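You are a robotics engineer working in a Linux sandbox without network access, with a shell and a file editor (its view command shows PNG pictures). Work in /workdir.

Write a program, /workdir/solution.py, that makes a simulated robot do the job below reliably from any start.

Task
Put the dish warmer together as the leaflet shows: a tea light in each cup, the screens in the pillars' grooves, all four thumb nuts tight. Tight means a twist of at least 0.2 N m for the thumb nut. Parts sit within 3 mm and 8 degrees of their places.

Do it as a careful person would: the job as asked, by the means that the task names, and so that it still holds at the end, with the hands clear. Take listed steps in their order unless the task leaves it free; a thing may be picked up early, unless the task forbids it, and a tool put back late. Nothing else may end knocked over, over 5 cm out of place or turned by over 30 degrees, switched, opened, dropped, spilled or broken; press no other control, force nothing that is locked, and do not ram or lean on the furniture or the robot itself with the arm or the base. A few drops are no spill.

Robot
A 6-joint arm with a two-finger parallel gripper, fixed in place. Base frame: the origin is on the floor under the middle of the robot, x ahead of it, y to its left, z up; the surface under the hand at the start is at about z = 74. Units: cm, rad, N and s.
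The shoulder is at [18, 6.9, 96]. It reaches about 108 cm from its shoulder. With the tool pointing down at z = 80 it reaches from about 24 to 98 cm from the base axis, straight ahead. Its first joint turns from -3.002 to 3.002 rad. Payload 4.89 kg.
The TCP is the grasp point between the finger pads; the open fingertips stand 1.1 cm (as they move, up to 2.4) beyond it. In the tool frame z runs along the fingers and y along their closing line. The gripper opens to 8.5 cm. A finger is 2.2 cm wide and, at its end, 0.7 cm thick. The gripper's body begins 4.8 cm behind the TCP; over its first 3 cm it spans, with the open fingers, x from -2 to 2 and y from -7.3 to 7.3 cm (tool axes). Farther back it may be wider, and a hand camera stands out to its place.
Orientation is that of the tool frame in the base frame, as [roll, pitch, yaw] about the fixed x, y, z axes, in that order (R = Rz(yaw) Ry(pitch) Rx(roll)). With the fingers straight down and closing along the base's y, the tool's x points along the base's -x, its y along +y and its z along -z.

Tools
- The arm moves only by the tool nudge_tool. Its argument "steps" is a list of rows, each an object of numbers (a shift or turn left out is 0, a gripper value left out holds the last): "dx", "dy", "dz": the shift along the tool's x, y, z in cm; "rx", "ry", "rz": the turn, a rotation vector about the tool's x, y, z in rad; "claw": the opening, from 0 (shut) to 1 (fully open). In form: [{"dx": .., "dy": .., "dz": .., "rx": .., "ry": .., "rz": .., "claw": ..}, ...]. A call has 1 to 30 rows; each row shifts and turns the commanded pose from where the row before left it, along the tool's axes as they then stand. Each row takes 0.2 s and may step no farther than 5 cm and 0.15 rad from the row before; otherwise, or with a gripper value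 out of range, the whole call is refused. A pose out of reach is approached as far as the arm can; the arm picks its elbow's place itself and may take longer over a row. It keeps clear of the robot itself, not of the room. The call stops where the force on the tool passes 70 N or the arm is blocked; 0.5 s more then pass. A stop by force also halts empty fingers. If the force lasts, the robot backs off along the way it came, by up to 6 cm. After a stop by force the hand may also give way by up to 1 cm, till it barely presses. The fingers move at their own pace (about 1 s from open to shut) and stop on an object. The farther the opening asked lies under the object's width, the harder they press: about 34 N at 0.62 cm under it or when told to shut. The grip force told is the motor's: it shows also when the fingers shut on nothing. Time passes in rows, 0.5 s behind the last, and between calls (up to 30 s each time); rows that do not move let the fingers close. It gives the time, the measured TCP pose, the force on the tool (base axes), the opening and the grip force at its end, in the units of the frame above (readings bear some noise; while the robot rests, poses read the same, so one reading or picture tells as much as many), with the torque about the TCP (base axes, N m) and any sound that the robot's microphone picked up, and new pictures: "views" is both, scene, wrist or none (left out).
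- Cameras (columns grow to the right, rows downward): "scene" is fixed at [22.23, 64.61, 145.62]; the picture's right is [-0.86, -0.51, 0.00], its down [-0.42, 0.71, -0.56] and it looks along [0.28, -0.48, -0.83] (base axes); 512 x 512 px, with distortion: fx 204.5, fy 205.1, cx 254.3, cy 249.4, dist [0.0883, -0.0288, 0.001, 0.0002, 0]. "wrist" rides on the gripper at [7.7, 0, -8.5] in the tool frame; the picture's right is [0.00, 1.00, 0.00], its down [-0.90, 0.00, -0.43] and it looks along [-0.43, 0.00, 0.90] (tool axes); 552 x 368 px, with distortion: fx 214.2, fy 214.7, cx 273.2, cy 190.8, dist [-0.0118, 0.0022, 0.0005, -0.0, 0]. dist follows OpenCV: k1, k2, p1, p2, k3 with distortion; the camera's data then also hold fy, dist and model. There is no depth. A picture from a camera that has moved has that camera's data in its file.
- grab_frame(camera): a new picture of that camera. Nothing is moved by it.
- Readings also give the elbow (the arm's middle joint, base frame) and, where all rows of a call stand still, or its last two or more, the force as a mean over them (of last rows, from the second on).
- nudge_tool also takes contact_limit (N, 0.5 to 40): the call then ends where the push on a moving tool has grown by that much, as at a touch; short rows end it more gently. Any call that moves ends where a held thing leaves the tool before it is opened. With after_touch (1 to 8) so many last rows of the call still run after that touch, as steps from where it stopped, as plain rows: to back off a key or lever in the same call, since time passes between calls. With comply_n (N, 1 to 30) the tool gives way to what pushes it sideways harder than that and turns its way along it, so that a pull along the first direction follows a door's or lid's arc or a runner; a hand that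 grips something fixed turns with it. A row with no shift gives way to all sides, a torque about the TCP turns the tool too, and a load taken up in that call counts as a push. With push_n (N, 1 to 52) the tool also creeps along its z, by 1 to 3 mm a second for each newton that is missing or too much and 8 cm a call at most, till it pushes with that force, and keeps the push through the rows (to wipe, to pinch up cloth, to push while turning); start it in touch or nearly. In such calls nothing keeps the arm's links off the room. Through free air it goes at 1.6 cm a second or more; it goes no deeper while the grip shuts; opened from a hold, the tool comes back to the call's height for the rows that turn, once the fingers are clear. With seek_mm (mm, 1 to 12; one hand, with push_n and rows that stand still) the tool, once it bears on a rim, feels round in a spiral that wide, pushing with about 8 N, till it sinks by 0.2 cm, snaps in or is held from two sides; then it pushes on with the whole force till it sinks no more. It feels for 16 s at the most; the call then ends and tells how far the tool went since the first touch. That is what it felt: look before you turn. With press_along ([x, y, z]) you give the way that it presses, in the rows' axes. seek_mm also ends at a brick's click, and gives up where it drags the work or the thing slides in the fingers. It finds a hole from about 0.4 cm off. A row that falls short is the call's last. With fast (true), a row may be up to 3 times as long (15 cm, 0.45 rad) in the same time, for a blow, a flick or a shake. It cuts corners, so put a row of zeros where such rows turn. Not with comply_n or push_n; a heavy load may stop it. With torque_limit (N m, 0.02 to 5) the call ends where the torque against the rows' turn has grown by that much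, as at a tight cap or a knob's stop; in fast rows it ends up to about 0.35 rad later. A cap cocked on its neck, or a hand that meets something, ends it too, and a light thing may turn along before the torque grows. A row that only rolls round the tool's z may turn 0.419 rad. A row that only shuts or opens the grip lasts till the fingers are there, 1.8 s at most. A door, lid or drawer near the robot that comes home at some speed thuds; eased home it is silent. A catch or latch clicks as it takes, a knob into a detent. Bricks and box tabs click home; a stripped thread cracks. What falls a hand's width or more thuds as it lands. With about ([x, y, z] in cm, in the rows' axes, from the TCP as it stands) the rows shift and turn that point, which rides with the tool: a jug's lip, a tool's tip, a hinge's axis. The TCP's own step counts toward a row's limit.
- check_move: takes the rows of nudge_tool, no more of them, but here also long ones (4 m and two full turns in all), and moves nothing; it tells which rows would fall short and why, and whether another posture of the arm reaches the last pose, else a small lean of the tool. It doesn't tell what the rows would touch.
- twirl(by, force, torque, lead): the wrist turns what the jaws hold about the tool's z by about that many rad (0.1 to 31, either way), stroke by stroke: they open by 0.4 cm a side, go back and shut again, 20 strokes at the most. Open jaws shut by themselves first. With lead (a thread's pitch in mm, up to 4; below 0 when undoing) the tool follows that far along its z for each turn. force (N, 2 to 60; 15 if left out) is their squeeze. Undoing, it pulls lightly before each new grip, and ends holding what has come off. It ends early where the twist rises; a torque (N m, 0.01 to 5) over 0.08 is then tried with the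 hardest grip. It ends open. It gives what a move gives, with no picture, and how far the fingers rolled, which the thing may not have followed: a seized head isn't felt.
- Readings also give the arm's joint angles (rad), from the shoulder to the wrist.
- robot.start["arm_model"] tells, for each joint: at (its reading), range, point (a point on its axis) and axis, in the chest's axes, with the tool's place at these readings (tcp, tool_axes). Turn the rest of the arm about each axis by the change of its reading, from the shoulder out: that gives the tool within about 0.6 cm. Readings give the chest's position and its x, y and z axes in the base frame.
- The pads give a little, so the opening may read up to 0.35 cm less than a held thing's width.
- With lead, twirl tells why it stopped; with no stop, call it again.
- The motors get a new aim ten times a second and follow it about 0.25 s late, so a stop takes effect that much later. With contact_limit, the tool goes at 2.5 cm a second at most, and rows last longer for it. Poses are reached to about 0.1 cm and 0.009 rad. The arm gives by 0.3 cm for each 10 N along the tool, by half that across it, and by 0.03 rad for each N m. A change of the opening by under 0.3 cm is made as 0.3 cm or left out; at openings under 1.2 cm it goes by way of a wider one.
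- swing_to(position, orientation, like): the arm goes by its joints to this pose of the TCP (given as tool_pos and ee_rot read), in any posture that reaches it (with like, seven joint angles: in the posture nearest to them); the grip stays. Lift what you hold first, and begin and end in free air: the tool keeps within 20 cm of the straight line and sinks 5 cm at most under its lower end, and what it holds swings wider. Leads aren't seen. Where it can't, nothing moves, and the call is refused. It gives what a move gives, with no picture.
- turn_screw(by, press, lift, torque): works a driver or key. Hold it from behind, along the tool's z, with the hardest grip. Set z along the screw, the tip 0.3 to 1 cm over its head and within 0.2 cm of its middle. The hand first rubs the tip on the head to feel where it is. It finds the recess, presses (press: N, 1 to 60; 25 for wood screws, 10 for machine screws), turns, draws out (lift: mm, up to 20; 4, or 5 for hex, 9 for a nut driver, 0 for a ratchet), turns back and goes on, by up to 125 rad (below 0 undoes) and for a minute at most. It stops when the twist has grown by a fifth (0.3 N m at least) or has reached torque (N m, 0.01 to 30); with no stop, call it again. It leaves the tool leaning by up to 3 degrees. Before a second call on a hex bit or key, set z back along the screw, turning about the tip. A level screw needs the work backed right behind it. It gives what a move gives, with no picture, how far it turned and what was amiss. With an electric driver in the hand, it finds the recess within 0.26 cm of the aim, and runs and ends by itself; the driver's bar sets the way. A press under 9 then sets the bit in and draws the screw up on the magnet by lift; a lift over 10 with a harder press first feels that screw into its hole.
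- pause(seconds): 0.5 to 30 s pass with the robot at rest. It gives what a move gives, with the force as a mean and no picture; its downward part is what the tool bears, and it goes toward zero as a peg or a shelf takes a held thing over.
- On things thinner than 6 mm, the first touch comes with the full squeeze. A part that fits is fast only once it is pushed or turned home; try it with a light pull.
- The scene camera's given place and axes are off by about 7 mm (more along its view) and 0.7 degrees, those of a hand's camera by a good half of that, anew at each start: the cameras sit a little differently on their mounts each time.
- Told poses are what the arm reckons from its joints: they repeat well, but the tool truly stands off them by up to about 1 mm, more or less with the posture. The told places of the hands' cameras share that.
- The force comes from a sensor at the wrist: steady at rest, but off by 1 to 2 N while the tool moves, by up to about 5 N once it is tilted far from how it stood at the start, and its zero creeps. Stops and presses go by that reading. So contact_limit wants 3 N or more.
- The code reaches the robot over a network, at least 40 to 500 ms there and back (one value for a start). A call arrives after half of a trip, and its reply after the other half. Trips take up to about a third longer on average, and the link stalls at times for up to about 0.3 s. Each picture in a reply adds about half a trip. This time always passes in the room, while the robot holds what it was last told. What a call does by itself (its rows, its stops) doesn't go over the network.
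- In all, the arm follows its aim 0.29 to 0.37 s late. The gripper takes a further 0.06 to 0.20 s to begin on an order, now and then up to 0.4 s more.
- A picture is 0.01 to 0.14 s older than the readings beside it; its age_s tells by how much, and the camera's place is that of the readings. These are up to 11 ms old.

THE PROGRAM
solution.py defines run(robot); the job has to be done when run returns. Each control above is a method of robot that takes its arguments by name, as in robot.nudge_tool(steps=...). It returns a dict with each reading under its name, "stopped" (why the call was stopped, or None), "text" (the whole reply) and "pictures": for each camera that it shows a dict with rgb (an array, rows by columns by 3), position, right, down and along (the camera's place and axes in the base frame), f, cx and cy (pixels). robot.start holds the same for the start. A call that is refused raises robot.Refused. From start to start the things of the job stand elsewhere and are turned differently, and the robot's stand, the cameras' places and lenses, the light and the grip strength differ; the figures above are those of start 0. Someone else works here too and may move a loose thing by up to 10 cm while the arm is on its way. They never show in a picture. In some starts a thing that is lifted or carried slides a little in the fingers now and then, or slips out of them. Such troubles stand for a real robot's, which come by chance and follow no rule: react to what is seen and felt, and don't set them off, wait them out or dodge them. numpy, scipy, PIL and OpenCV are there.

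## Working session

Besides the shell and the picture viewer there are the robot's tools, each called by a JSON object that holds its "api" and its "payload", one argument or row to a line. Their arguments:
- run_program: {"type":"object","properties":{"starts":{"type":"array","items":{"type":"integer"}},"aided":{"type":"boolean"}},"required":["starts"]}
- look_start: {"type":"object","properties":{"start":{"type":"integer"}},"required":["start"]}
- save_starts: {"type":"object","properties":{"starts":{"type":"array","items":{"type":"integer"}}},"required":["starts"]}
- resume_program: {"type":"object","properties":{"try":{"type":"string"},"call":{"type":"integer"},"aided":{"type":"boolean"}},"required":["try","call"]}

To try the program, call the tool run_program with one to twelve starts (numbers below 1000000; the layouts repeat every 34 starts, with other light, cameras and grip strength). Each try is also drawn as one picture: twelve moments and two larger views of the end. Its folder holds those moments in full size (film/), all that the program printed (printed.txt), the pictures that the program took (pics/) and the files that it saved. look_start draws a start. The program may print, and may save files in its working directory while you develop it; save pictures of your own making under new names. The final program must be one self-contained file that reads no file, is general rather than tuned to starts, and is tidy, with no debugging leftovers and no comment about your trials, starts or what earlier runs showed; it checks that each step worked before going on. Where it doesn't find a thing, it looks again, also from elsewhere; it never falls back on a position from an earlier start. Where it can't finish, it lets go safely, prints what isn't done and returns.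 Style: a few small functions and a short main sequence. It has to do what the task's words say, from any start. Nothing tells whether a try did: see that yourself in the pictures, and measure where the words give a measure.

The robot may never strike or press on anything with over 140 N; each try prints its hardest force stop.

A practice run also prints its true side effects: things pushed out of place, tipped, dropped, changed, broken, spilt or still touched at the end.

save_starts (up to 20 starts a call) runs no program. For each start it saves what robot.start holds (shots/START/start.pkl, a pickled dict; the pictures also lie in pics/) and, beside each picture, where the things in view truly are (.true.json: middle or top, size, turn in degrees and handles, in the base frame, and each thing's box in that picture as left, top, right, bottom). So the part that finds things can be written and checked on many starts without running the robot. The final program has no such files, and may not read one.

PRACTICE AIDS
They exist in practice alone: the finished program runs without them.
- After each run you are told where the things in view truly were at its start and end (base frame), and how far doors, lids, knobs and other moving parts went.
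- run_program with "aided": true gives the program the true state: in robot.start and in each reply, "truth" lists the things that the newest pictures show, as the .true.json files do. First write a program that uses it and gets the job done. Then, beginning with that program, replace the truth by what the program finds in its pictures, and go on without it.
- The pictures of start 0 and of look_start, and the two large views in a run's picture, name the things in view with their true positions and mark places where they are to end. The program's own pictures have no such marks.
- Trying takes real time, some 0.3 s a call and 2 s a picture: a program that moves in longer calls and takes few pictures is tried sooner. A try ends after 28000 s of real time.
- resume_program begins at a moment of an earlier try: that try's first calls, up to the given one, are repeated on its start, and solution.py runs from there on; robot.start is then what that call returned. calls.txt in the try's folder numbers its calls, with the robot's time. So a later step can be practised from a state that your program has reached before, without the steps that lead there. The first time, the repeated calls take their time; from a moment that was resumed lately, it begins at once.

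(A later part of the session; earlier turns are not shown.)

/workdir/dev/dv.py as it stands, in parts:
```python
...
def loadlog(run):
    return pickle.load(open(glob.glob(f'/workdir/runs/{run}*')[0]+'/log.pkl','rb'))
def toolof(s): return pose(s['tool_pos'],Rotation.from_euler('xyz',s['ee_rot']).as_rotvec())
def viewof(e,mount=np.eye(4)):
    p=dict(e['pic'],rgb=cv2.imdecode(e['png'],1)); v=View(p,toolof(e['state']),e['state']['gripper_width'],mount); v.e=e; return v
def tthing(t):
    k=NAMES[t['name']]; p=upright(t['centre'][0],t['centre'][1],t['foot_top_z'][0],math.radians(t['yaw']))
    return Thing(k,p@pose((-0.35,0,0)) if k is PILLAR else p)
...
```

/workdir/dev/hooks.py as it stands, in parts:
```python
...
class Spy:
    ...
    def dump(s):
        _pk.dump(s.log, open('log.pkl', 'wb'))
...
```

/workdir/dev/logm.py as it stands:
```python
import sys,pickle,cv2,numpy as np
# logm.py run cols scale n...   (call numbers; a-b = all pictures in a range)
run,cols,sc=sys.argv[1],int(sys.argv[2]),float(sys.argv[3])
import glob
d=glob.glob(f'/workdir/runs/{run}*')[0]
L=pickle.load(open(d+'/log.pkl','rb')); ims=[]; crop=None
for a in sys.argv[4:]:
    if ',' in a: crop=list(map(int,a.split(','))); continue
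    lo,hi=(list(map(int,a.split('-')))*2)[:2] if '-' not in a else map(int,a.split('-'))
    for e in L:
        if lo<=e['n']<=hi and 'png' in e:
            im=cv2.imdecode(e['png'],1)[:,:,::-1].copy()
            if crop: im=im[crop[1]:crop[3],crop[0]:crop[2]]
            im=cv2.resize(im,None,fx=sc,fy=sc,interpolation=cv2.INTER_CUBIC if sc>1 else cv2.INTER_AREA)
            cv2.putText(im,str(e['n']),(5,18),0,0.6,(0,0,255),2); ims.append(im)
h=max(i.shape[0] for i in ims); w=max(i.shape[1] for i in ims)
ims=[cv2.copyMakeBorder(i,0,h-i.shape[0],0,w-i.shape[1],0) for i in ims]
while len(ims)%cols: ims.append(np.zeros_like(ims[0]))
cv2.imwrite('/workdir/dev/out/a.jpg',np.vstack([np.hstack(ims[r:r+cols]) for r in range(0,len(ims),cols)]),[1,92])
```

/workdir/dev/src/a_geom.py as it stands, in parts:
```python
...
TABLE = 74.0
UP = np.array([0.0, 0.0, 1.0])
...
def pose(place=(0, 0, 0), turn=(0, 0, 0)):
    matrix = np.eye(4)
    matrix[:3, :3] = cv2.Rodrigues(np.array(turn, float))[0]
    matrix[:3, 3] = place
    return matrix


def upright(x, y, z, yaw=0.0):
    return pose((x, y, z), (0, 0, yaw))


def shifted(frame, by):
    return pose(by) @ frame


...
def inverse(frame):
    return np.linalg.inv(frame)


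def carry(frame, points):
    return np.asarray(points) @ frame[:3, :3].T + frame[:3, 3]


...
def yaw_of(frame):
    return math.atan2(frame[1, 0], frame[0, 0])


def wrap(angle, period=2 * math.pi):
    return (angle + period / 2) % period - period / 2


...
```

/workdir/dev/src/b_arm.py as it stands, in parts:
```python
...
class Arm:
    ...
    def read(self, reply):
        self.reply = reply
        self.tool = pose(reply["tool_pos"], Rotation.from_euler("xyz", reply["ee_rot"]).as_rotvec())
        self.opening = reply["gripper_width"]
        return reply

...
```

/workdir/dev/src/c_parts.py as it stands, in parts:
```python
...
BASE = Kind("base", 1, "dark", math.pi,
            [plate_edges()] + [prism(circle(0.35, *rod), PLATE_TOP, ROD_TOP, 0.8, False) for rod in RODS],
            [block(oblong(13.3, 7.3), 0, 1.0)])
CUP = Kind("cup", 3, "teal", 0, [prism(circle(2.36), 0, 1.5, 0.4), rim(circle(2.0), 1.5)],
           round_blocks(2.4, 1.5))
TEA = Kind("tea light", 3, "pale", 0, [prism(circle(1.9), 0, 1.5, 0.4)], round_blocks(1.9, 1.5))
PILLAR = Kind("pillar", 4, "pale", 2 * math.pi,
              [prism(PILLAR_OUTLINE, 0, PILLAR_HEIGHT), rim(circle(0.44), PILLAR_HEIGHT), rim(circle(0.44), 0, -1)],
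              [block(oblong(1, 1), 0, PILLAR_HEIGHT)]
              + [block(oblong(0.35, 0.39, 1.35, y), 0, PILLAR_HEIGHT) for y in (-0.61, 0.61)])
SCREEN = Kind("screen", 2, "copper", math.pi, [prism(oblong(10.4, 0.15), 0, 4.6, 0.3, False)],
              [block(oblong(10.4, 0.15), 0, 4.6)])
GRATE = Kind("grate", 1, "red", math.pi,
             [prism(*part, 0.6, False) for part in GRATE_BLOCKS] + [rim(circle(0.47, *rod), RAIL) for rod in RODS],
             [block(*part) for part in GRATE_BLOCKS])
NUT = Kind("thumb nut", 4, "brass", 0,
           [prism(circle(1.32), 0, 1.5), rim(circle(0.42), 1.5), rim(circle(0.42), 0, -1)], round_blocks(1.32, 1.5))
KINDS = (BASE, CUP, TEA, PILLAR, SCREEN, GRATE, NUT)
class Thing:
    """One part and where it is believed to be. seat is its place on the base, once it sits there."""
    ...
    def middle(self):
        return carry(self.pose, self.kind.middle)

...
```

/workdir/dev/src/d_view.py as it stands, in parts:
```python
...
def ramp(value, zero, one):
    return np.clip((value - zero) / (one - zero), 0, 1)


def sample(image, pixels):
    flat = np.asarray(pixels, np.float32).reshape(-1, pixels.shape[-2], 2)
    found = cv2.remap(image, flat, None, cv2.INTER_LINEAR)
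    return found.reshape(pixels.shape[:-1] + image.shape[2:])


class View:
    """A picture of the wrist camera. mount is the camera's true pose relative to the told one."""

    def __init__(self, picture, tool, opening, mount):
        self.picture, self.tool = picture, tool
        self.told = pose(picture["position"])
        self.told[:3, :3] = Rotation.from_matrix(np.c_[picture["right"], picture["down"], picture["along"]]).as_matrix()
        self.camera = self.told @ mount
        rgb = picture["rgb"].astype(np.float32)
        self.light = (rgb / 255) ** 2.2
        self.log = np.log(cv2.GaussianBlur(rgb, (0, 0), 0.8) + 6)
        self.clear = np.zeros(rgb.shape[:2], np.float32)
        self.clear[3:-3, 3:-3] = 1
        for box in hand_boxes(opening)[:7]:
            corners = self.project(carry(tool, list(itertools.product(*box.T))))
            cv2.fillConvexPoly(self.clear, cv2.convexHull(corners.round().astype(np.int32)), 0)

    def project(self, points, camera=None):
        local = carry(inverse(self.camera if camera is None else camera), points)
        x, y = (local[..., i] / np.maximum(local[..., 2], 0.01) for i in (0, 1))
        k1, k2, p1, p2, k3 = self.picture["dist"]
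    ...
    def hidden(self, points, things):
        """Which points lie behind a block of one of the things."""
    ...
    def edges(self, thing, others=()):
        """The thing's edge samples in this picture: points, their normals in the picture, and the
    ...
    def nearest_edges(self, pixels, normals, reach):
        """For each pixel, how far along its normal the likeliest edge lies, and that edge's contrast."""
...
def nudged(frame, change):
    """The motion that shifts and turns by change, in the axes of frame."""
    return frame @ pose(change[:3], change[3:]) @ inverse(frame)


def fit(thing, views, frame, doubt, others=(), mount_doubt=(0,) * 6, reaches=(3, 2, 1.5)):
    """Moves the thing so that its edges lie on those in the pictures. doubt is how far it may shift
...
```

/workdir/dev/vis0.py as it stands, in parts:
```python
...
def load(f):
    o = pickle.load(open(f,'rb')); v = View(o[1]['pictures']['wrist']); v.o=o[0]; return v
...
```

View /workdir/dev/out/a.jpg

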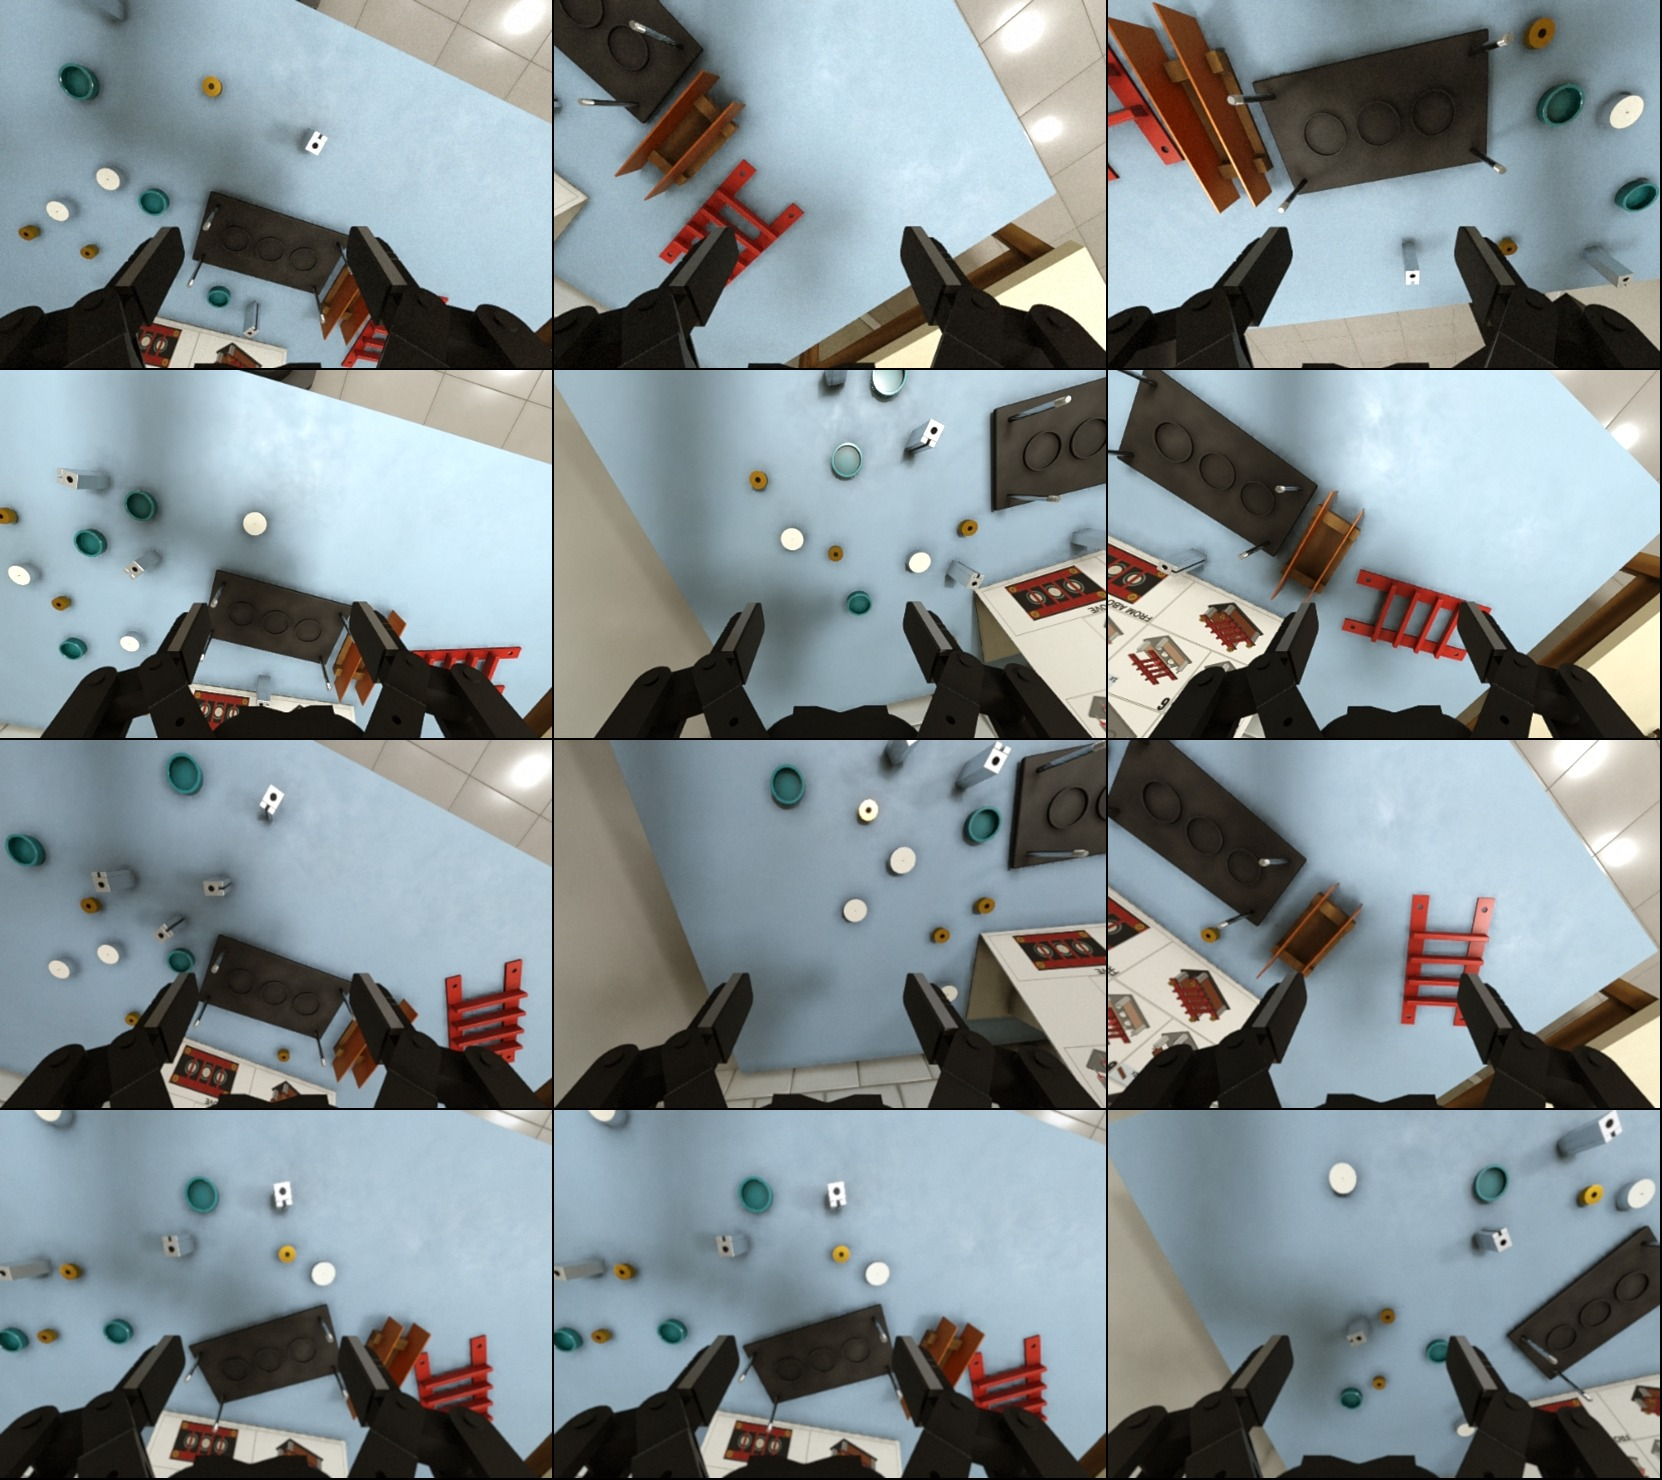

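```bash
cd /workdir; python - <<'E'
p='dev/src/d_view.py'; s=open(p).read()
s=s.replace('''class View:
''','''def colour_masks(log, clear):
    """How well each pixel matches each colour, judged against the pale blue of the table."""
    def shades(image):
        return image[..., 0] - image[..., 2], image[..., 1] - image[..., ::2].mean(-1), image.mean(-1)
    warm, green, light = shades(log)
    blue = (clear > 0) & (abs(warm + 0.3) < 0.24) & (abs(green - 0.03) < 0.1)
    table = np.median(log[blue], axis=0) if blue.sum() > 500 else np.median(log[clear > 0], axis=0) + (-0.1, 0, 0.1)
    warm, green, light = shades(log - table)
    return {"table": ramp(abs(warm), 0.17, 0.1) * ramp(abs(green), 0.12, 0.07),
            "teal": ramp(warm, 0.05, -0.15) * ramp(green, 0.08, 0.18),
            "pale": ramp(warm, 0.07, 0.16) * ramp(warm, 0.8, 0.6) * ramp(light, -0.5, -0.25),
            "brass": ramp(warm, 0.45, 0.8) * ramp(green, -0.05, 0.08),
            "copper": ramp(warm, 0.7, 1.1) * ramp(green, -0.35, -0.2),
            "red": ramp(warm, 0.7, 1.1) * ramp(green, -0.2, -0.35),
            "dark": ramp(light, -0.3, -0.6) * ramp(warm, 0.12, 0.22) * ramp(warm, 1.0, 0.8)}


def edge_field(log):
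    """The strength of the edge at each pixel, as a vector at twice the angle of its normal."""
    slope = (cv2.Sobel(log, cv2.CV_32F, 1, 0) + 1j * cv2.Sobel(log, cv2.CV_32F, 0, 1)) / 8
    doubled = (slope * slope).mean(2)
    doubled /= abs(doubled) + 0.03 ** 2
    return np.dstack([doubled.real, doubled.imag]).astype(np.float32)


class View:
''')
s=s.replace('''        self.log = np.log(cv2.GaussianBlur(rgb, (0, 0), 0.8) + 6)
''','')
s=s.replace('''astype(np.int32)), 0)

''','''astype(np.int32)), 0)
        log = np.log(cv2.GaussianBlur(rgb, (0, 0), 0.8) + 6)
        self.masks, self.field = colour_masks(log, self.clear), edge_field(log)

''')
open(p,'w').write(s)
E
cat > dev/src/e_find.py <<'E'
# ---------------------------------------------------------------- finding parts in a picture

CELL = 0.3


def footprint(thing):
    """The thing's outline from above, as a picture centred on its middle."""
    half = int(np.linalg.norm(thing.kind.size) / 2 / CELL) + 5
    shape = np.zeros((2 * half + 1,) * 2, np.uint8)
    for box in thing.kind.blocks:
        corners = (carry(thing.pose, list(itertools.product(*box.T))) - thing.middle)[:, :2] / CELL + half
        cv2.fillConvexPoly(shape, cv2.convexHull(corners.round().astype(np.int32)), 1)
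    return shape


def guesses(view, kind, rest, centre, span):
    """Poses within span of centre at which the picture has the kind's colour in the kind's outline."""
    steps = np.arange(-span - kind.size.max() / 2, span + kind.size.max() / 2, CELL)
    cells = np.dstack([*np.meshgrid(centre[0] + steps, centre[1] + steps), np.zeros((len(steps),) * 2)])
    levels = [view.project(cells + (TABLE + z) * UP) for z in rest.levels]
    clear = np.min([sample(view.clear, pixels) for pixels in levels], axis=0)
    colour = np.min([sample(view.masks[kind.colour], pixels) for pixels in levels], axis=0) * clear
    if colour.sum() < 10:
        return []
    things, scores = [Thing(kind, upright(0, 0, TABLE, yaw) @ rest.pose) for yaw in rest.yaws], []
    for thing in things:
        inside = footprint(thing)
        around = cv2.dilate(inside, np.ones((7, 7))) - cv2.dilate(inside, np.ones((3, 3)))
        within, without = (cv2.filter2D(colour, -1, part / part.sum(), borderType=0)
                           / np.maximum(cv2.filter2D(clear, -1, part / part.sum(), borderType=0), 0.6)
                           for part in (inside, around))
        scores.append(within - without)
    score, which = np.max(scores, axis=0), np.argmax(scores, axis=0)
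    peaks = np.argwhere((score > 0.2) & (score == cv2.dilate(score, np.ones((9, 9)))))
    peaks = sorted(map(tuple, peaks), key=lambda peak: -score[peak])[:2 * kind.count + 4]
    return [shifted(things[which[peak]].pose, (cells[peak] - things[which[peak]].middle) * (1, 1, 0)) for peak in peaks]


def sweep(thing, view, span, turns, others=()):
    """Shifts the thing by up to span and turns it by the best of turns, to where most edges agree."""
    start, best = thing.pose, (-1, thing.pose)
    frame = pose(thing.middle)
    step = np.linalg.norm(thing.middle - view.camera[:3, 3]) / view.picture["f"] * 1.3
    steps = np.linspace(-span, span, 2 * math.ceil(span / step) + 1)
    shifts = np.array(list(itertools.product(steps, steps, [0])))
    for turn in turns:
        thing.pose = nudged(frame, (0, 0, 0, 0, 0, turn)) @ start
        points, normals, _ = view.edges(thing, others)
        if len(points):
            doubled = np.c_[normals[:, 0] ** 2 - normals[:, 1] ** 2, 2 * normals.prod(1)]
            scores = (sample(view.field, view.project(points + shifts[:, None])) * doubled).sum(2).mean(1)
            best = max(best, (scores.max(), shifted(thing.pose, shifts[scores.argmax()])), key=lambda b: b[0])
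    thing.pose = best[1]


def support(thing, view, others=()):
    """The share of the thing's visible edges that the picture bears out, and the share visible."""
    points, normals, shown = view.edges(thing, others)
    if len(points) < 8:
        return 0.0, 0.0
    pixels = view.project(points)
    offsets, contrast = view.nearest_edges(pixels, normals, 1.5)
    field = sample(view.field, pixels)
    aligned = np.cos(np.arctan2(field[:, 1], field[:, 0]) - 2 * np.arctan2(normals[:, 1], normals[:, 0]))
    return (ramp(contrast, 0.03, 0.1) * ramp(abs(offsets), 1.3, 0.7) * ramp(aligned, 0.3, 0.7)).mean(), shown


def on_table(thing, view, others=()):
    """The share of table among what the picture shows round the thing."""
    inside = footprint(thing)
    around = cv2.dilate(inside, np.ones((11, 11))) - cv2.dilate(inside, np.ones((9, 9)))
    cells = (np.argwhere(around)[:, ::-1] - len(inside) // 2) * CELL + thing.middle[:2]
    cells = np.c_[cells, np.full(len(cells), TABLE)]
    pixels = view.project(cells)
    shown = sample(view.clear, pixels) * ~view.hidden(cells, [thing, *others])
    return sample(view.masks["table"], pixels) @ shown / (shown.sum() + 1)


def settle(thing, view, span, turns, others=()):
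    """Finds the exact place of a thing that lies about where it is believed to be."""
    sweep(thing, view, span, turns, others)
    fit(thing, [view], pose(thing.middle), (0.5, 0.5, 0, 0, 0, 0.1), others, reaches=(2, 1.5, 1.5))
    return support(thing, view, others)
E
cat >> dev/src/c_parts.py <<'E'
class Rest:
    """One way in which a part can lie on the table: its pose there, the heights at which it shows
    its colour, the turns at which to look for it, and the finer turns to try round each of those."""

    def __init__(self, kind, turn=(0, 0, 0), levels=(1.0,)):
        points = carry(pose(turn=turn), kind.points)
        self.pose = pose(-points[:, 2].min() * UP, turn)
        self.levels = np.ptp(points[:, 2]) * np.array(levels)
        level = abs(self.pose[2, 2]) > 0.5
        self.yaws, self.turns = [0.0], np.arange(0, kind.period if level else 2 * math.pi, 0.2)
        if np.ptp(points[:, :2], axis=0).max() > 5.5:
            self.yaws, self.turns = np.arange(0, math.pi, 0.08), np.linspace(-0.09, 0.09, 7)
            if kind.period > math.pi:
                self.turns = np.r_[self.turns, self.turns + math.pi]
        elif not len(self.turns):
            self.turns = [0.0]


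STANDING = {BASE: Rest(BASE, levels=(0,)), CUP: Rest(CUP, levels=(0.7,)), TEA: Rest(TEA), PILLAR: Rest(PILLAR),
            SCREEN: Rest(SCREEN, levels=(0.4, 0.7, 1.0)), GRATE: Rest(GRATE, levels=(0.3,)), NUT: Rest(NUT)}


E
cat > dev/k2.py <<'E'
exec(open('/workdir/dev/dv.py').read())
E
sed -i 's/points = carry(pose(turn=turn), kind.points)/points = carry(pose(turn=turn), np.vstack([kind.points, *kind.blocks]))/' dev/src/c_parts.py
python - <<'E'
exec(open('/workdir/dev/dv.py').read())
for run in ('007_start0','007_start1','007_start2'):
  L=[e for e in loadlog(run) if 'png' in e]
  for e in L[:3]: print(run,e['n'],len(e['truth']),sorted(t['name'][:3] for t in e['truth']))
print(L[1]['truth'][0])
E
```

```text
007_start0 0 16 ['can', 'can', 'can', 'gro', 'gro', 'gro', 'gro', 'tea', 'tea', 'tea', 'thu', 'thu', 'top', 'war', 'win', 'win']
007_start0 1 16 ['can', 'can', 'can', 'gro', 'gro', 'gro', 'gro', 'tea', 'tea', 'tea', 'thu', 'thu', 'top', 'war', 'win', 'win']
007_start0 2 16 ['can', 'can', 'can', 'gro', 'gro', 'gro', 'gro', 'tea', 'tea', 'tea', 'thu', 'thu', 'top', 'war', 'win', 'win']
007_start1 0 16 ['can', 'can', 'can', 'gro', 'gro', 'gro', 'gro', 'tea', 'tea', 'tea', 'thu', 'thu', 'top', 'war', 'win', 'win']
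007_start1 1 16 ['can', 'can', 'can', 'gro', 'gro', 'gro', 'gro', 'tea', 'tea', 'tea', 'thu', 'thu', 'top', 'war', 'win', 'win']
007_start1 2 16 ['can', 'can', 'can', 'gro', 'gro', 'gro', 'gro', 'tea', 'tea', 'tea', 'thu', 'thu', 'top', 'war', 'win', 'win']
007_start2 0 16 ['can', 'can', 'can', 'gro', 'gro', 'gro', 'gro', 'tea', 'tea', 'tea', 'thu', 'thu', 'top', 'war', 'win', 'win']
007_start2 1 16 ['can', 'can', 'can', 'gro', 'gro', 'gro', 'gro', 'tea', 'tea', 'tea', 'thu', 'thu', 'top', 'war', 'win', 'win']
007_start2 2 16 ['can', 'can', 'can', 'gro', 'gro', 'gro', 'gro', 'tea', 'tea', 'tea', 'thu', 'thu', 'top', 'war', 'win', 'win']
{'name': 'warmer base', 'centre': [75.7, -26.2, 78.5], 'size': [27.0, 15.0, 9.1], 'yaw': -135.0, 'tilt': 0, 'foot_top_z': [74.0, 83.1]}
```

```bash
cd /workdir; python - <<'E'
p='dev/src/c_parts.py'; s=open(p).read()
s=s.replace("levels=(1.0,)):","levels=(1.0,), lift=0.0):").replace("pose(-points[:, 2].min() * UP, turn)","pose((lift - points[:, 2].min()) * UP, turn)").replace("self.levels = np.ptp","self.levels = lift + np.ptp").replace("levels=(0.4, 0.7, 1.0))","levels=(0.3, 0.6, 0.9), lift=0.6)").replace("Rest(BASE, levels=(0,))","Rest(BASE, levels=(0.1,))")
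open(p,'w').write(s)
E
cat > dev/k2.py <<'E'
exec(open('/workdir/dev/dv.py').read())
import os
R=[]
def err(t,T):
    c=[u for u in T if u.kind is t.kind]
    if not c: return 99,0
    u=min(c,key=lambda u:math.dist(u.middle,t.middle))
    return math.dist(u.middle,t.middle),(wrap(yaw_of(t.pose)-yaw_of(u.pose),t.kind.period) if t.kind.period else 0)
t0=time.time(); nv=0
for run in sys.argv[1:]:
    L=[e for e in loadlog(run) if 'png' in e]; f=f'dev/mount_{run[4:]}.npy'
    T={}
    for e in L:
        for t in e['truth']: T[t['name'],round(t['centre'][0]),round(t['centre'][1])]=t
    T=[tthing(t) for t in T.values()]
    if not os.path.exists(f):
        V=[viewof(e) for e in L]; b=[t for t in T if t.kind is BASE][0]
        fit(b,V,b.pose.copy(),(0,)*6,(),(.5,.5,.5,.01,.01,.01),(9,6,4,2,1.5,1.5)); np.save(f,inverse(V[0].told)@V[0].camera)
    m=np.load(f)
    for e in L:
        v=viewof(e,m); nv+=1; got=set()
        for k in KINDS:
            for g in guesses(v,k,STANDING[k],v.tool[:3,3],40):
                t=Thing(k,g); s,sh=settle(t,v,1.0 if k.size.max()<7 else 1.5,STANDING[k].turns); d,a=err(t,T)
                R.append((k.name,run,e['n'],d<1 and abs(a)<.2,s,sh,on_table(t,v),d,a,t.middle,math.dist(t.middle[:2],v.camera[:2,3])/(v.camera[2,3]-74)))
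                if R[-1][3]: got.add(id(min([u for u in T if u.kind is k],key=lambda u:math.dist(u.middle,t.middle))))
        for u in T:
            if id(u) not in got:
                s,sh=support(u,v,[o for o in T if o is not u])
                ob=math.dist(u.middle[:2],v.camera[:2,3])/(v.camera[2,3]-74)
                if sh>.8 and ob<1: print('missed',run,e['n'],u.kind.name,u.middle,v.project(u.middle),round(s,2),round(ob,2))
print('s/view',(time.time()-t0)/nv)
pickle.dump(R,open('dev/out/R.pkl','wb'))
for k in KINDS:
    for ok in (True,False):
        r=np.array([x[4:9] for x in R if x[0]==k.name and x[3]==ok and x[5]>.7 and x[10]<1]).reshape(-1,5)
        if len(r): print(k.name,ok,len(r),'sup',np.percentile(r[:,0],[0,10,50,90,100]).round(2),'tab',np.percentile(r[:,2],[0,10,50,90,100]).round(2),*(('err',np.percentile(r[:,3],[50,90]).round(2),np.percentile(abs(r[:,4]),[50,90]).round(3)) if ok else ('onTable sup',np.sort(r[r[:,2]>.5,0])[-5:].round(2))))
E
python dev/k2.py 007_start{0,1,8,2,5,13,14,24}
```

```text
missed 007_start0 2 cup [37.704 -1.503 74.75 ] [308.482  92.256] 0.71 0.17
missed 007_start0 5 thumb nut [48.8   16.805 74.75 ] [302.675  50.773] 0.42 0.27
missed 007_start0 6 pillar [75.4 27.7 77.1] [165.983 207.087] 0.14 0.64
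missed 007_start0 7 pillar [75.4 27.7 77.1] [ 87.575 145.529] 0.18 0.8
missed 007_start0 7 screen [64.  44.  76.9] [214.804 165.22 ] 0.14 0.33
missed 007_start0 8 screen [64.  39.  76.9] [426.966 184.535] 0.34 0.82
missed 007_start0 13 screen [64.  39.  76.9] [103.926 165.473] 0.7 0.81
missed 007_start1 0 pillar [ 77.7 -36.8  77.1] [162.696 202.03 ] 0.66 0.75
missed 007_start1 6 screen [ 83.4 -14.1  76.9] [220.671 204.768] 0.72 0.47
missed 007_start1 13 screen [ 79.9 -17.6  76.9] [119.311 120.973] 0.99 0.63
missed 007_start8 4 screen [ 79.9 -17.6  76.9] [443.416 206.771] 0.71 0.91
missed 007_start2 0 cup [ 40.297 -31.704  74.75 ] [301.527  69.315] 0.82 0.13
missed 007_start2 2 cup [ 40.297 -31.704  74.75 ] [308.335  93.696] 0.87 0.17
missed 007_start2 3 thumb nut [ 51.496 -40.003  74.75 ] [355.032  34.167] 0.94 0.43
missed 007_start2 5 thumb nut [ 67.4   -13.195  74.75 ] [338.522  62.754] 0.95 0.32
missed 007_start5 0 pillar [ 47.  -50.6  77.1] [120.176  65.831] 0.09 0.57
missed 007_start5 0 screen [ 83.4 -28.3  76.9] [275.671 258.399] 0.73 0.87
missed 007_start5 1 pillar [ 47.  -50.6  77.1] [141.504 190.967] 0.16 0.68
missed 007_start5 3 cup [ 39.105 -57.699  74.75 ] [293.366  84.17 ] 0.36 0.15
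missed 007_start5 4 pillar [ 82.  -48.8  77.1] [406.802 207.292] 0.1 0.76
missed 007_start5 5 cup [ 39.105 -57.699  74.75 ] [42.05  30.943] 0.13 0.93
missed 007_start5 5 pillar [ 82.  -48.8  77.1] [260.411 238.017] 0.4 0.57
missed 007_start5 6 pillar [ 82.  -48.8  77.1] [ 71.989 189.695] 0.38 0.96
missed 007_start13 0 cup [ 41.205 -27.9    74.75 ] [313.05  102.207] 0.87 0.17
missed 007_start13 2 cup [ 41.205 -27.9    74.75 ] [344.367  40.69 ] 0.58 0.38
missed 007_start14 3 cup [ 56.105 -41.5    74.75 ] [326.138  68.307] 0.6 0.27
missed 007_start14 5 screen [ 94.  -10.6  76.9] [344.801 218.882] 0.89 0.59
missed 007_start24 1 cup [ 57.601 -62.095  74.75 ] [121.232 216.476] 0.35 0.92
missed 007_start24 1 pillar [ 53.2 -25.1  77.1] [286.669  86.065] 0.15 0.11
missed 007_start24 1 thumb nut [ 45.305 -60.899  74.75 ] [ 76.561 156.103] 0.05 0.93
s/view 2.7232363648610574
base True 39 sup [0.43 0.51 0.68 0.78 0.81] tab [0.83 0.94 0.98 1.   1.  ] err [0.1  0.38] [0.004 0.008]
base False 108 sup [0.   0.11 0.23 0.32 0.43] tab [0.38 0.59 0.77 0.82 0.84] onTable sup [0.34 0.35 0.38 0.4  0.43]
cup True 81 sup [0.47 0.68 0.85 0.95 0.99] tab [0.8  0.92 0.98 0.99 0.99] err [0.13 0.57] [0. 0.]
cup False 2 sup [0.69 0.72 0.83 0.93 0.96] tab [0.94 0.94 0.94 0.94 0.94] onTable sup [0.69 0.96]
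tea light True 87 sup [0.86 0.94 0.97 1.   1.  ] tab [0.77 0.93 0.99 0.99 0.99] err [0.32 0.56] [0. 0.]
tea light False 187 sup [0.05 0.18 0.31 0.47 0.72] tab [0.   0.36 0.87 0.99 0.99] onTable sup [0.61 0.62 0.65 0.66 0.72]
pillar True 102 sup [0.52 0.61 0.73 0.84 0.92] tab [0.9  0.96 0.98 0.99 0.99] err [0.12 0.55] [0.012 0.04 ]
pillar False 352 sup [0.01 0.12 0.21 0.38 0.73] tab [0.   0.32 0.89 0.99 0.99] onTable sup [0.51 0.54 0.56 0.58 0.59]
screen True 44 sup [0.47 0.78 0.92 0.97 0.98] tab [0.13 0.29 0.52 0.96 0.99] err [0.18 0.58] [0.013 0.029]
screen False 60 sup [0.09 0.27 0.56 0.75 0.97] tab [0.16 0.41 0.84 0.93 0.97] onTable sup [0.75 0.76 0.79 0.85 0.97]
grate True 8 sup [0.35 0.56 0.77 0.8  0.85] tab [0.94 0.94 0.97 0.99 1.  ] err [0.19 0.55] [0.005 0.007]
grate False 37 sup [0.14 0.22 0.38 0.51 0.58] tab [0.51 0.66 0.83 0.94 0.98] onTable sup [0.51 0.52 0.53 0.56 0.58]
thumb nut True 78 sup [0.81 0.88 0.96 0.99 1.  ] tab [0.7  0.93 0.99 0.99 0.99] err [0.17 0.51] [0. 0.]
thumb nut False 282 sup [0.03 0.18 0.3  0.93 1.  ] tab [0.   0.   0.35 0.97 0.99] onTable sup [0.98 0.98 0.99 1.   1.  ]
```

```bash
cd /workdir; python dev/logm.py 008 3 1 136-148
```

```text
(no output)
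```

View /workdir/dev/out/a.jpg

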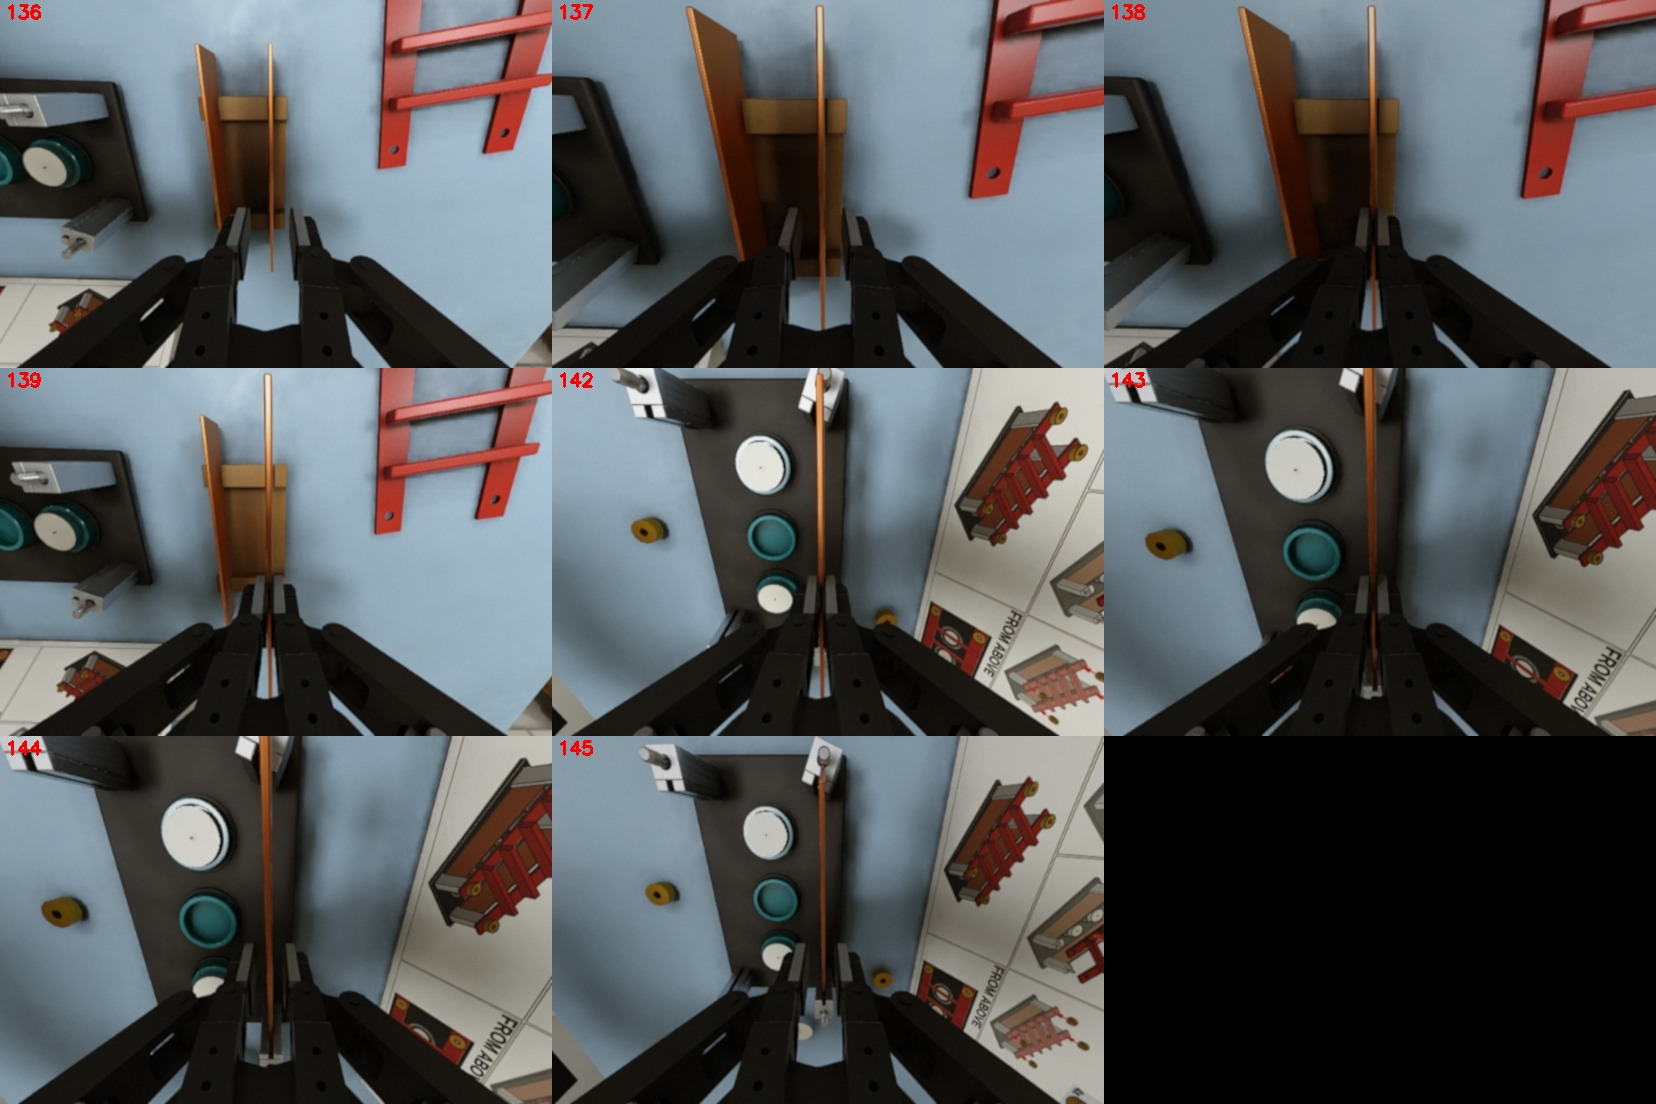

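```bash
cd /workdir; cat > dev/k3.py <<'E'
exec(open('/workdir/dev/dv.py').read())
for run in sys.argv[1:]:
    L=loadlog(run); cur=None
    for e in L:
        if 'png' not in e or 'truth' not in e or 'tool_pos' not in e: continue
        T=toolof(e['state'])
        if e['grasp_force']<5: cur=None; continue
        t=min(e['truth'],key=lambda t:math.dist(t['centre'],T[:3,3]))
        if math.dist(t['centre'],T[:3,3])>5: continue
        print(e['n'],t['name'][:9],carry(inverse(T),t['centre']).round(2),'tilt',t['tilt'],'w',e['gripper_width'],'F',e['contact_force'],'T',e['ft_torque'],e['grasp_force'],'z',round(T[2,3],1))
E
python dev/k3.py 008 010 | cut -c1-150
```

```text
8 candle cu [-0.06  0.04  2.08] tilt 0 w 4.79 F [-0.1, 0.2, 0.2] T [-0.06, -0.01, 0.02] 33.5 z 76.9
9 candle cu [0.03 0.03 2.1 ] tilt 0 w 4.79 F [0.0, 0.0, -0.7] T [-0.01, 0.01, 0.02] 33.2 z 84.9
12 candle cu [-0.01  0.1   2.1 ] tilt 0 w 4.79 F [-0.2, 0.0, -0.5] T [-0.02, -0.03, 0.02] 32.8 z 80.6
13 candle cu [ 0.05 -0.02  2.04] tilt 0 w 4.79 F [-0.4, 0.0, 1.3] T [-0.03, 0.01, 0.01] 32.9 z 78.0
21 candle cu [-0.    0.04  1.98] tilt 0 w 4.73 F [-0.2, 0.0, 0.0] T [-0.03, 0.01, 0.03] 32.7 z 76.8
22 candle cu [0.02 0.04 2.03] tilt 0 w 4.73 F [-0.3, 0.2, -0.7] T [-0.04, -0.03, 0.02] 33.2 z 84.8
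25 candle cu [0.01 0.08 2.01] tilt 0 w 4.73 F [-0.3, -0.5, -0.2] T [0.04, -0.01, 0.04] 32.6 z 80.6
26 warmer ba [ 0.01  0.07 -0.21] tilt 0 w 4.73 F [-0.1, -0.1, -0.4] T [-0.02, 0.0, 0.0] 33.3 z 78.3
34 candle cu [0.05 0.03 2.06] tilt 0 w 4.76 F [0.0, -0.2, 0.2] T [0.0, 0.0, 0.03] 33.5 z 76.9
35 candle cu [0.04 0.04 2.09] tilt 0 w 4.76 F [0.1, 0.0, -1.0] T [-0.02, 0.03, 0.02] 33.5 z 84.8
38 candle cu [0.08 0.08 2.11] tilt 0 w 4.76 F [0.1, -0.3, -0.4] T [0.04, 0.02, 0.02] 33.2 z 80.6
39 candle cu [0.04 0.05 2.05] tilt 0 w 4.76 F [-0.6, -0.1, 0.6] T [0.02, 0.0, 0.03] 33.5 z 78.0
47 tea light [-0.05  0.08  2.28] tilt 0 w 3.72 F [0.2, -0.1, 0.4] T [0.0, 0.04, 0.04] 12.8 z 77.2
48 tea light [-0.04  0.04  2.25] tilt 0 w 3.72 F [0.0, -0.2, -0.7] T [0.01, 0.03, 0.0] 12.5 z 85.2
51 tea light [0.03 0.04 2.28] tilt 0 w 3.72 F [0.0, 0.0, -0.2] T [-0.02, 0.01, 0.04] 12.9 z 81.2
52 tea light [0.05 0.05 2.29] tilt 0 w 3.72 F [0.1, 0.1, 1.1] T [-0.05, 0.02, 0.04] 19.2 z 79.0
73 tea light [0.03 0.   2.28] tilt 0 w 3.72 F [0.0, 0.0, 0.1] T [-0.02, 0.02, 0.01] 14.4 z 77.2
74 tea light [0.09 0.09 2.29] tilt 0 w 3.72 F [0.2, -0.2, -0.6] T [0.01, 0.05, 0.0] 13.9 z 85.2
77 tea light [ 0.04 -0.02  2.27] tilt 0 w 3.72 F [0.5, 0.2, -0.1] T [-0.03, 0.08, 0.01] 14.5 z 81.2
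78 tea light [0.04 0.03 2.31] tilt 0 w 3.72 F [0.1, 0.0, 0.9] T [-0.01, 0.04, 0.02] 20.1 z 79.0
86 grooved p [-0.38 -0.1   2.61] tilt 0 w 1.99 F [0.4, 0.0, -0.1] T [0.01, 0.07, 0.03] 33.7 z 79.7
87 grooved p [-0.44 -0.07  2.65] tilt 0 w 1.99 F [0.1, -0.2, -1.0] T [0.0, 0.04, 0.01] 33.4 z 87.8
90 grooved p [-0.35  0.09  2.61] tilt 1 w 1.99 F [0.2, 0.1, -0.6] T [-0.03, 0.04, 0.03] 33.9 z 90.0
91 grooved p [-0.34  0.    2.61] tilt 1 w 1.99 F [-0.3, 0.2, 0.4] T [-0.03, -0.01, 0.03] 33.6 z 80.9
99 grooved p [-0.27 -0.    2.67] tilt 0 w 1.99 F [0.3, 0.2, 0.0] T [-0.02, 0.06, 0.05] 33.6 z 79.8
100 grooved p [-0.31 -0.02  2.6 ] tilt 0 w 1.99 F [0.2, -0.4, -1.4] T [0.05, 0.06, 0.01] 34.0 z 87.7
103 grooved p [-0.33  0.07  2.99] tilt 1 w 1.99 F [0.4, -0.1, -0.4] T [0.0, 0.05, 0.03] 33.8 z 90.1
104 grooved p [-0.32  0.1   2.95] tilt 1 w 1.99 F [0.1, -0.1, -1.4] T [0.0, 0.02, 0.01] 33.4 z 89.2
112 grooved p [-0.31 -0.03  2.63] tilt 0 w 1.99 F [0.2, 0.0, 0.5] T [0.0, 0.0, 0.03] 34.4 z 79.7
113 grooved p [-0.33 -0.03  2.63] tilt 0 w 1.99 F [0.2, -0.1, -1.2] T [0.0, 0.06, 0.0] 33.9 z 87.7
116 grooved p [-0.38 -0.07  2.66] tilt 0 w 1.99 F [0.1, 0.0, -0.8] T [-0.04, 0.01, 0.01] 33.7 z 90.1
117 grooved p [-0.36 -0.02  2.59] tilt 0 w 1.99 F [0.1, 0.1, 0.7] T [-0.01, -0.01, 0.03] 34.1 z 88.8
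125 grooved p [-0.25  0.07  2.59] tilt 0 w 1.99 F [0.0, -0.1, 0.1] T [0.0, 0.02, 0.04] 34.6 z 79.7
126 grooved p [-0.27  0.07  2.63] tilt 0 w 1.99 F [0.1, 0.2, -1.6] T [-0.05, 0.04, 0.0] 33.8 z 87.7
129 grooved p [-0.32 -0.03  2.63] tilt 0 w 1.99 F [0.1, 0.0, -0.6] T [0.0, 0.04, 0.01] 34.0 z 89.9
130 grooved p [-0.33 -0.01  2.57] tilt 0 w 1.99 F [-0.4, 0.0, 0.7] T [-0.01, -0.03, 0.03] 33.9 z 80.9
138 wind scre [-0.03 -0.03  3.58] tilt 0 w 0.28 F [-0.4, -0.1, 0.5] T [-0.02, -0.08, 0.01] 28.9 z 80.5
139 wind scre [-0.07 -0.02  3.58] tilt 0 w 0.28 F [-0.2, -0.1, -1.4] T [0.01, -0.03, 0.02] 29.2 z 88.5
142 wind scre [-0.07 -0.11  3.56] tilt 0 w 0.28 F [-0.1, 0.2, -0.4] T [-0.07, -0.01, 0.02] 29.5 z 88.2
143 wind scre [ 0.35 -0.05  3.42] tilt 19 w 0.28 F [0.2, -0.7, 0.8] T [0.13, -0.03, 0.0] 29.2 z 84.1
151 wind scre [-0.05 -0.    3.54] tilt 0 w 0.28 F [-0.1, 0.1, 0.3] T [0.01, -0.09, 0.02] 28.7 z 80.4
152 wind scre [-0.03 -0.02  3.54] tilt 0 w 0.28 F [-0.1, -0.1, -1.2] T [-0.01, 0.0, -0.01] 29.2 z 88.4
155 wind scre [-0.1  -0.08  3.52] tilt 0 w 0.28 F [-0.2, 0.0, -0.3] T [-0.03, -0.02, 0.02] 28.6 z 88.1
156 wind scre [-0.09 -0.02  3.55] tilt 0 w 0.28 F [-0.5, 0.0, 1.3] T [-0.04, -0.01, -0.01] 29.2 z 81.0
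164 top grate [0.   0.02 1.87] tilt 0 w 5.52 F [-0.8, -0.7, 0.1] T [0.17, -0.37, -0.01] 33.7 z 77.1
165 top grate [-0.01 -0.03  1.91] tilt 0 w 5.52 F [-0.2, 0.0, -4.7] T [-0.02, -0.03, 0.01] 33.3 z 85.0
168 top grate [-0.11 -0.01  1.83] tilt 11 w 5.57 F [0.0, -0.8, 0.9] T [0.44, -0.29, -0.03] 34.0 z 87.7
169 top grate [-0.07 -0.01  1.81] tilt 11 w 5.57 F [-0.3, -0.5, -1.5] T [0.17, -0.11, -0.02] 33.8 z 87.7
9 grooved p [-0.31 -0.13  2.64] tilt 0 w 1.99 F [0.0, 0.0, 0.1] T [0.01, -0.03, 0.06] 33.9 z 79.7
10 grooved p [-0.31 -0.14  2.6 ] tilt 0 w 1.99 F [0.0, -0.1, -1.3] T [0.0, 0.01, 0.01] 33.7 z 87.7
13 grooved p [-0.33  0.07  2.62] tilt 1 w 1.99 F [0.1, -0.3, -0.7] T [0.01, 0.01, 0.04] 33.5 z 89.9
16 grooved p [-0.32  0.05  2.63] tilt 1 w 1.99 F [0.5, -0.2, 0.4] T [-0.01, 0.0, 0.03] 33.7 z 80.9
33 grooved p [-0.31 -0.03  2.65] tilt 0 w 1.99 F [0.1, 0.2, 0.5] T [-0.03, -0.01, 0.03] 33.6 z 79.8
34 grooved p [-0.34 -0.04  2.6 ] tilt 0 w 1.99 F [0.3, 0.2, -1.1] T [-0.04, 0.08, 0.03] 33.4 z 87.7
37 grooved p [-0.28  0.06  2.66] tilt 0 w 1.99 F [0.2, -0.1, -0.4] T [0.0, 0.04, 0.04] 33.8 z 90.0
44 grooved p [-0.35  0.04  2.63] tilt 0 w 1.99 F [-1.0, 0.3, 0.4] T [-0.02, -0.05, 0.02] 33.2 z 80.9
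61 grooved p [-0.42 -0.03  2.59] tilt 0 w 1.99 F [-0.1, -0.2, 0.2] T [0.02, 0.04, 0.01] 33.6 z 79.7
62 grooved p [-0.36 -0.03  2.61] tilt 0 w 1.99 F [-0.4, 0.2, -1.4] T [-0.04, -0.03, -0.01] 33.7 z 87.7
65 grooved p [-0.51 -0.05  2.81] tilt 1 w 1.99 F [-0.2, 0.0, -0.5] T [0.0, -0.01, 0.03] 33.6 z 89.9
68 grooved p [-0.43 -0.    2.89] tilt 1 w 1.99 F [0.2, 0.1, 0.9] T [-0.02, -0.03, 0.04] 33.7 z 81.2
85 grooved p [-0.33  0.    2.58] tilt 1 w 1.99 F [-0.3, -0.2, 0.3] T [0.05, 0.0, 0.03] 33.7 z 79.7
86 grooved p [-0.36  0.07  2.57] tilt 0 w 1.99 F [-0.3, -0.2, -1.2] T [0.0, -0.04, 0.0] 33.4 z 87.7
89 grooved p [-0.36 -0.09  2.55] tilt 0 w 1.99 F [-0.1, -0.2, -0.8] T [0.03, 0.0, 0.03] 33.9 z 89.8
98 grooved p [-0.39 -0.    2.53] tilt 0 w 1.99 F [-0.5, 0.0, 0.4] T [0.02, -0.03, 0.05] 34.4 z 80.8
115 top grate [-0.06  0.03  1.85] tilt 0 w 5.57 F [0.4, -0.3, 0.8] T [-0.26, 0.27, 0.06] 33.5 z 77.0
116 top grate [-0.04 -0.    1.82] tilt 0 w 5.57 F [0.1, -0.1, -5.0] T [0.0, 0.04, -0.02] 33.7 z 84.9
119 top grate [-0.11 -0.05  1.76] tilt 0 w 5.57 F [-0.2, -0.1, -4.5] T [0.01, 0.0, 0.02] 33.2 z 87.4
130 top grate [-0.06  0.    1.81] tilt 0 w 5.52 F [-0.4, 0.1, 0.4] T [-0.09, 0.4, -0.01] 33.8 z 84.3
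141 thumb nut [ 0.09 -0.04  2.04] tilt 0 w 2.69 F [-0.1, 0.1, 0.2] T [-0.03, 0.01, 0.02] 33.9 z 76.8
```

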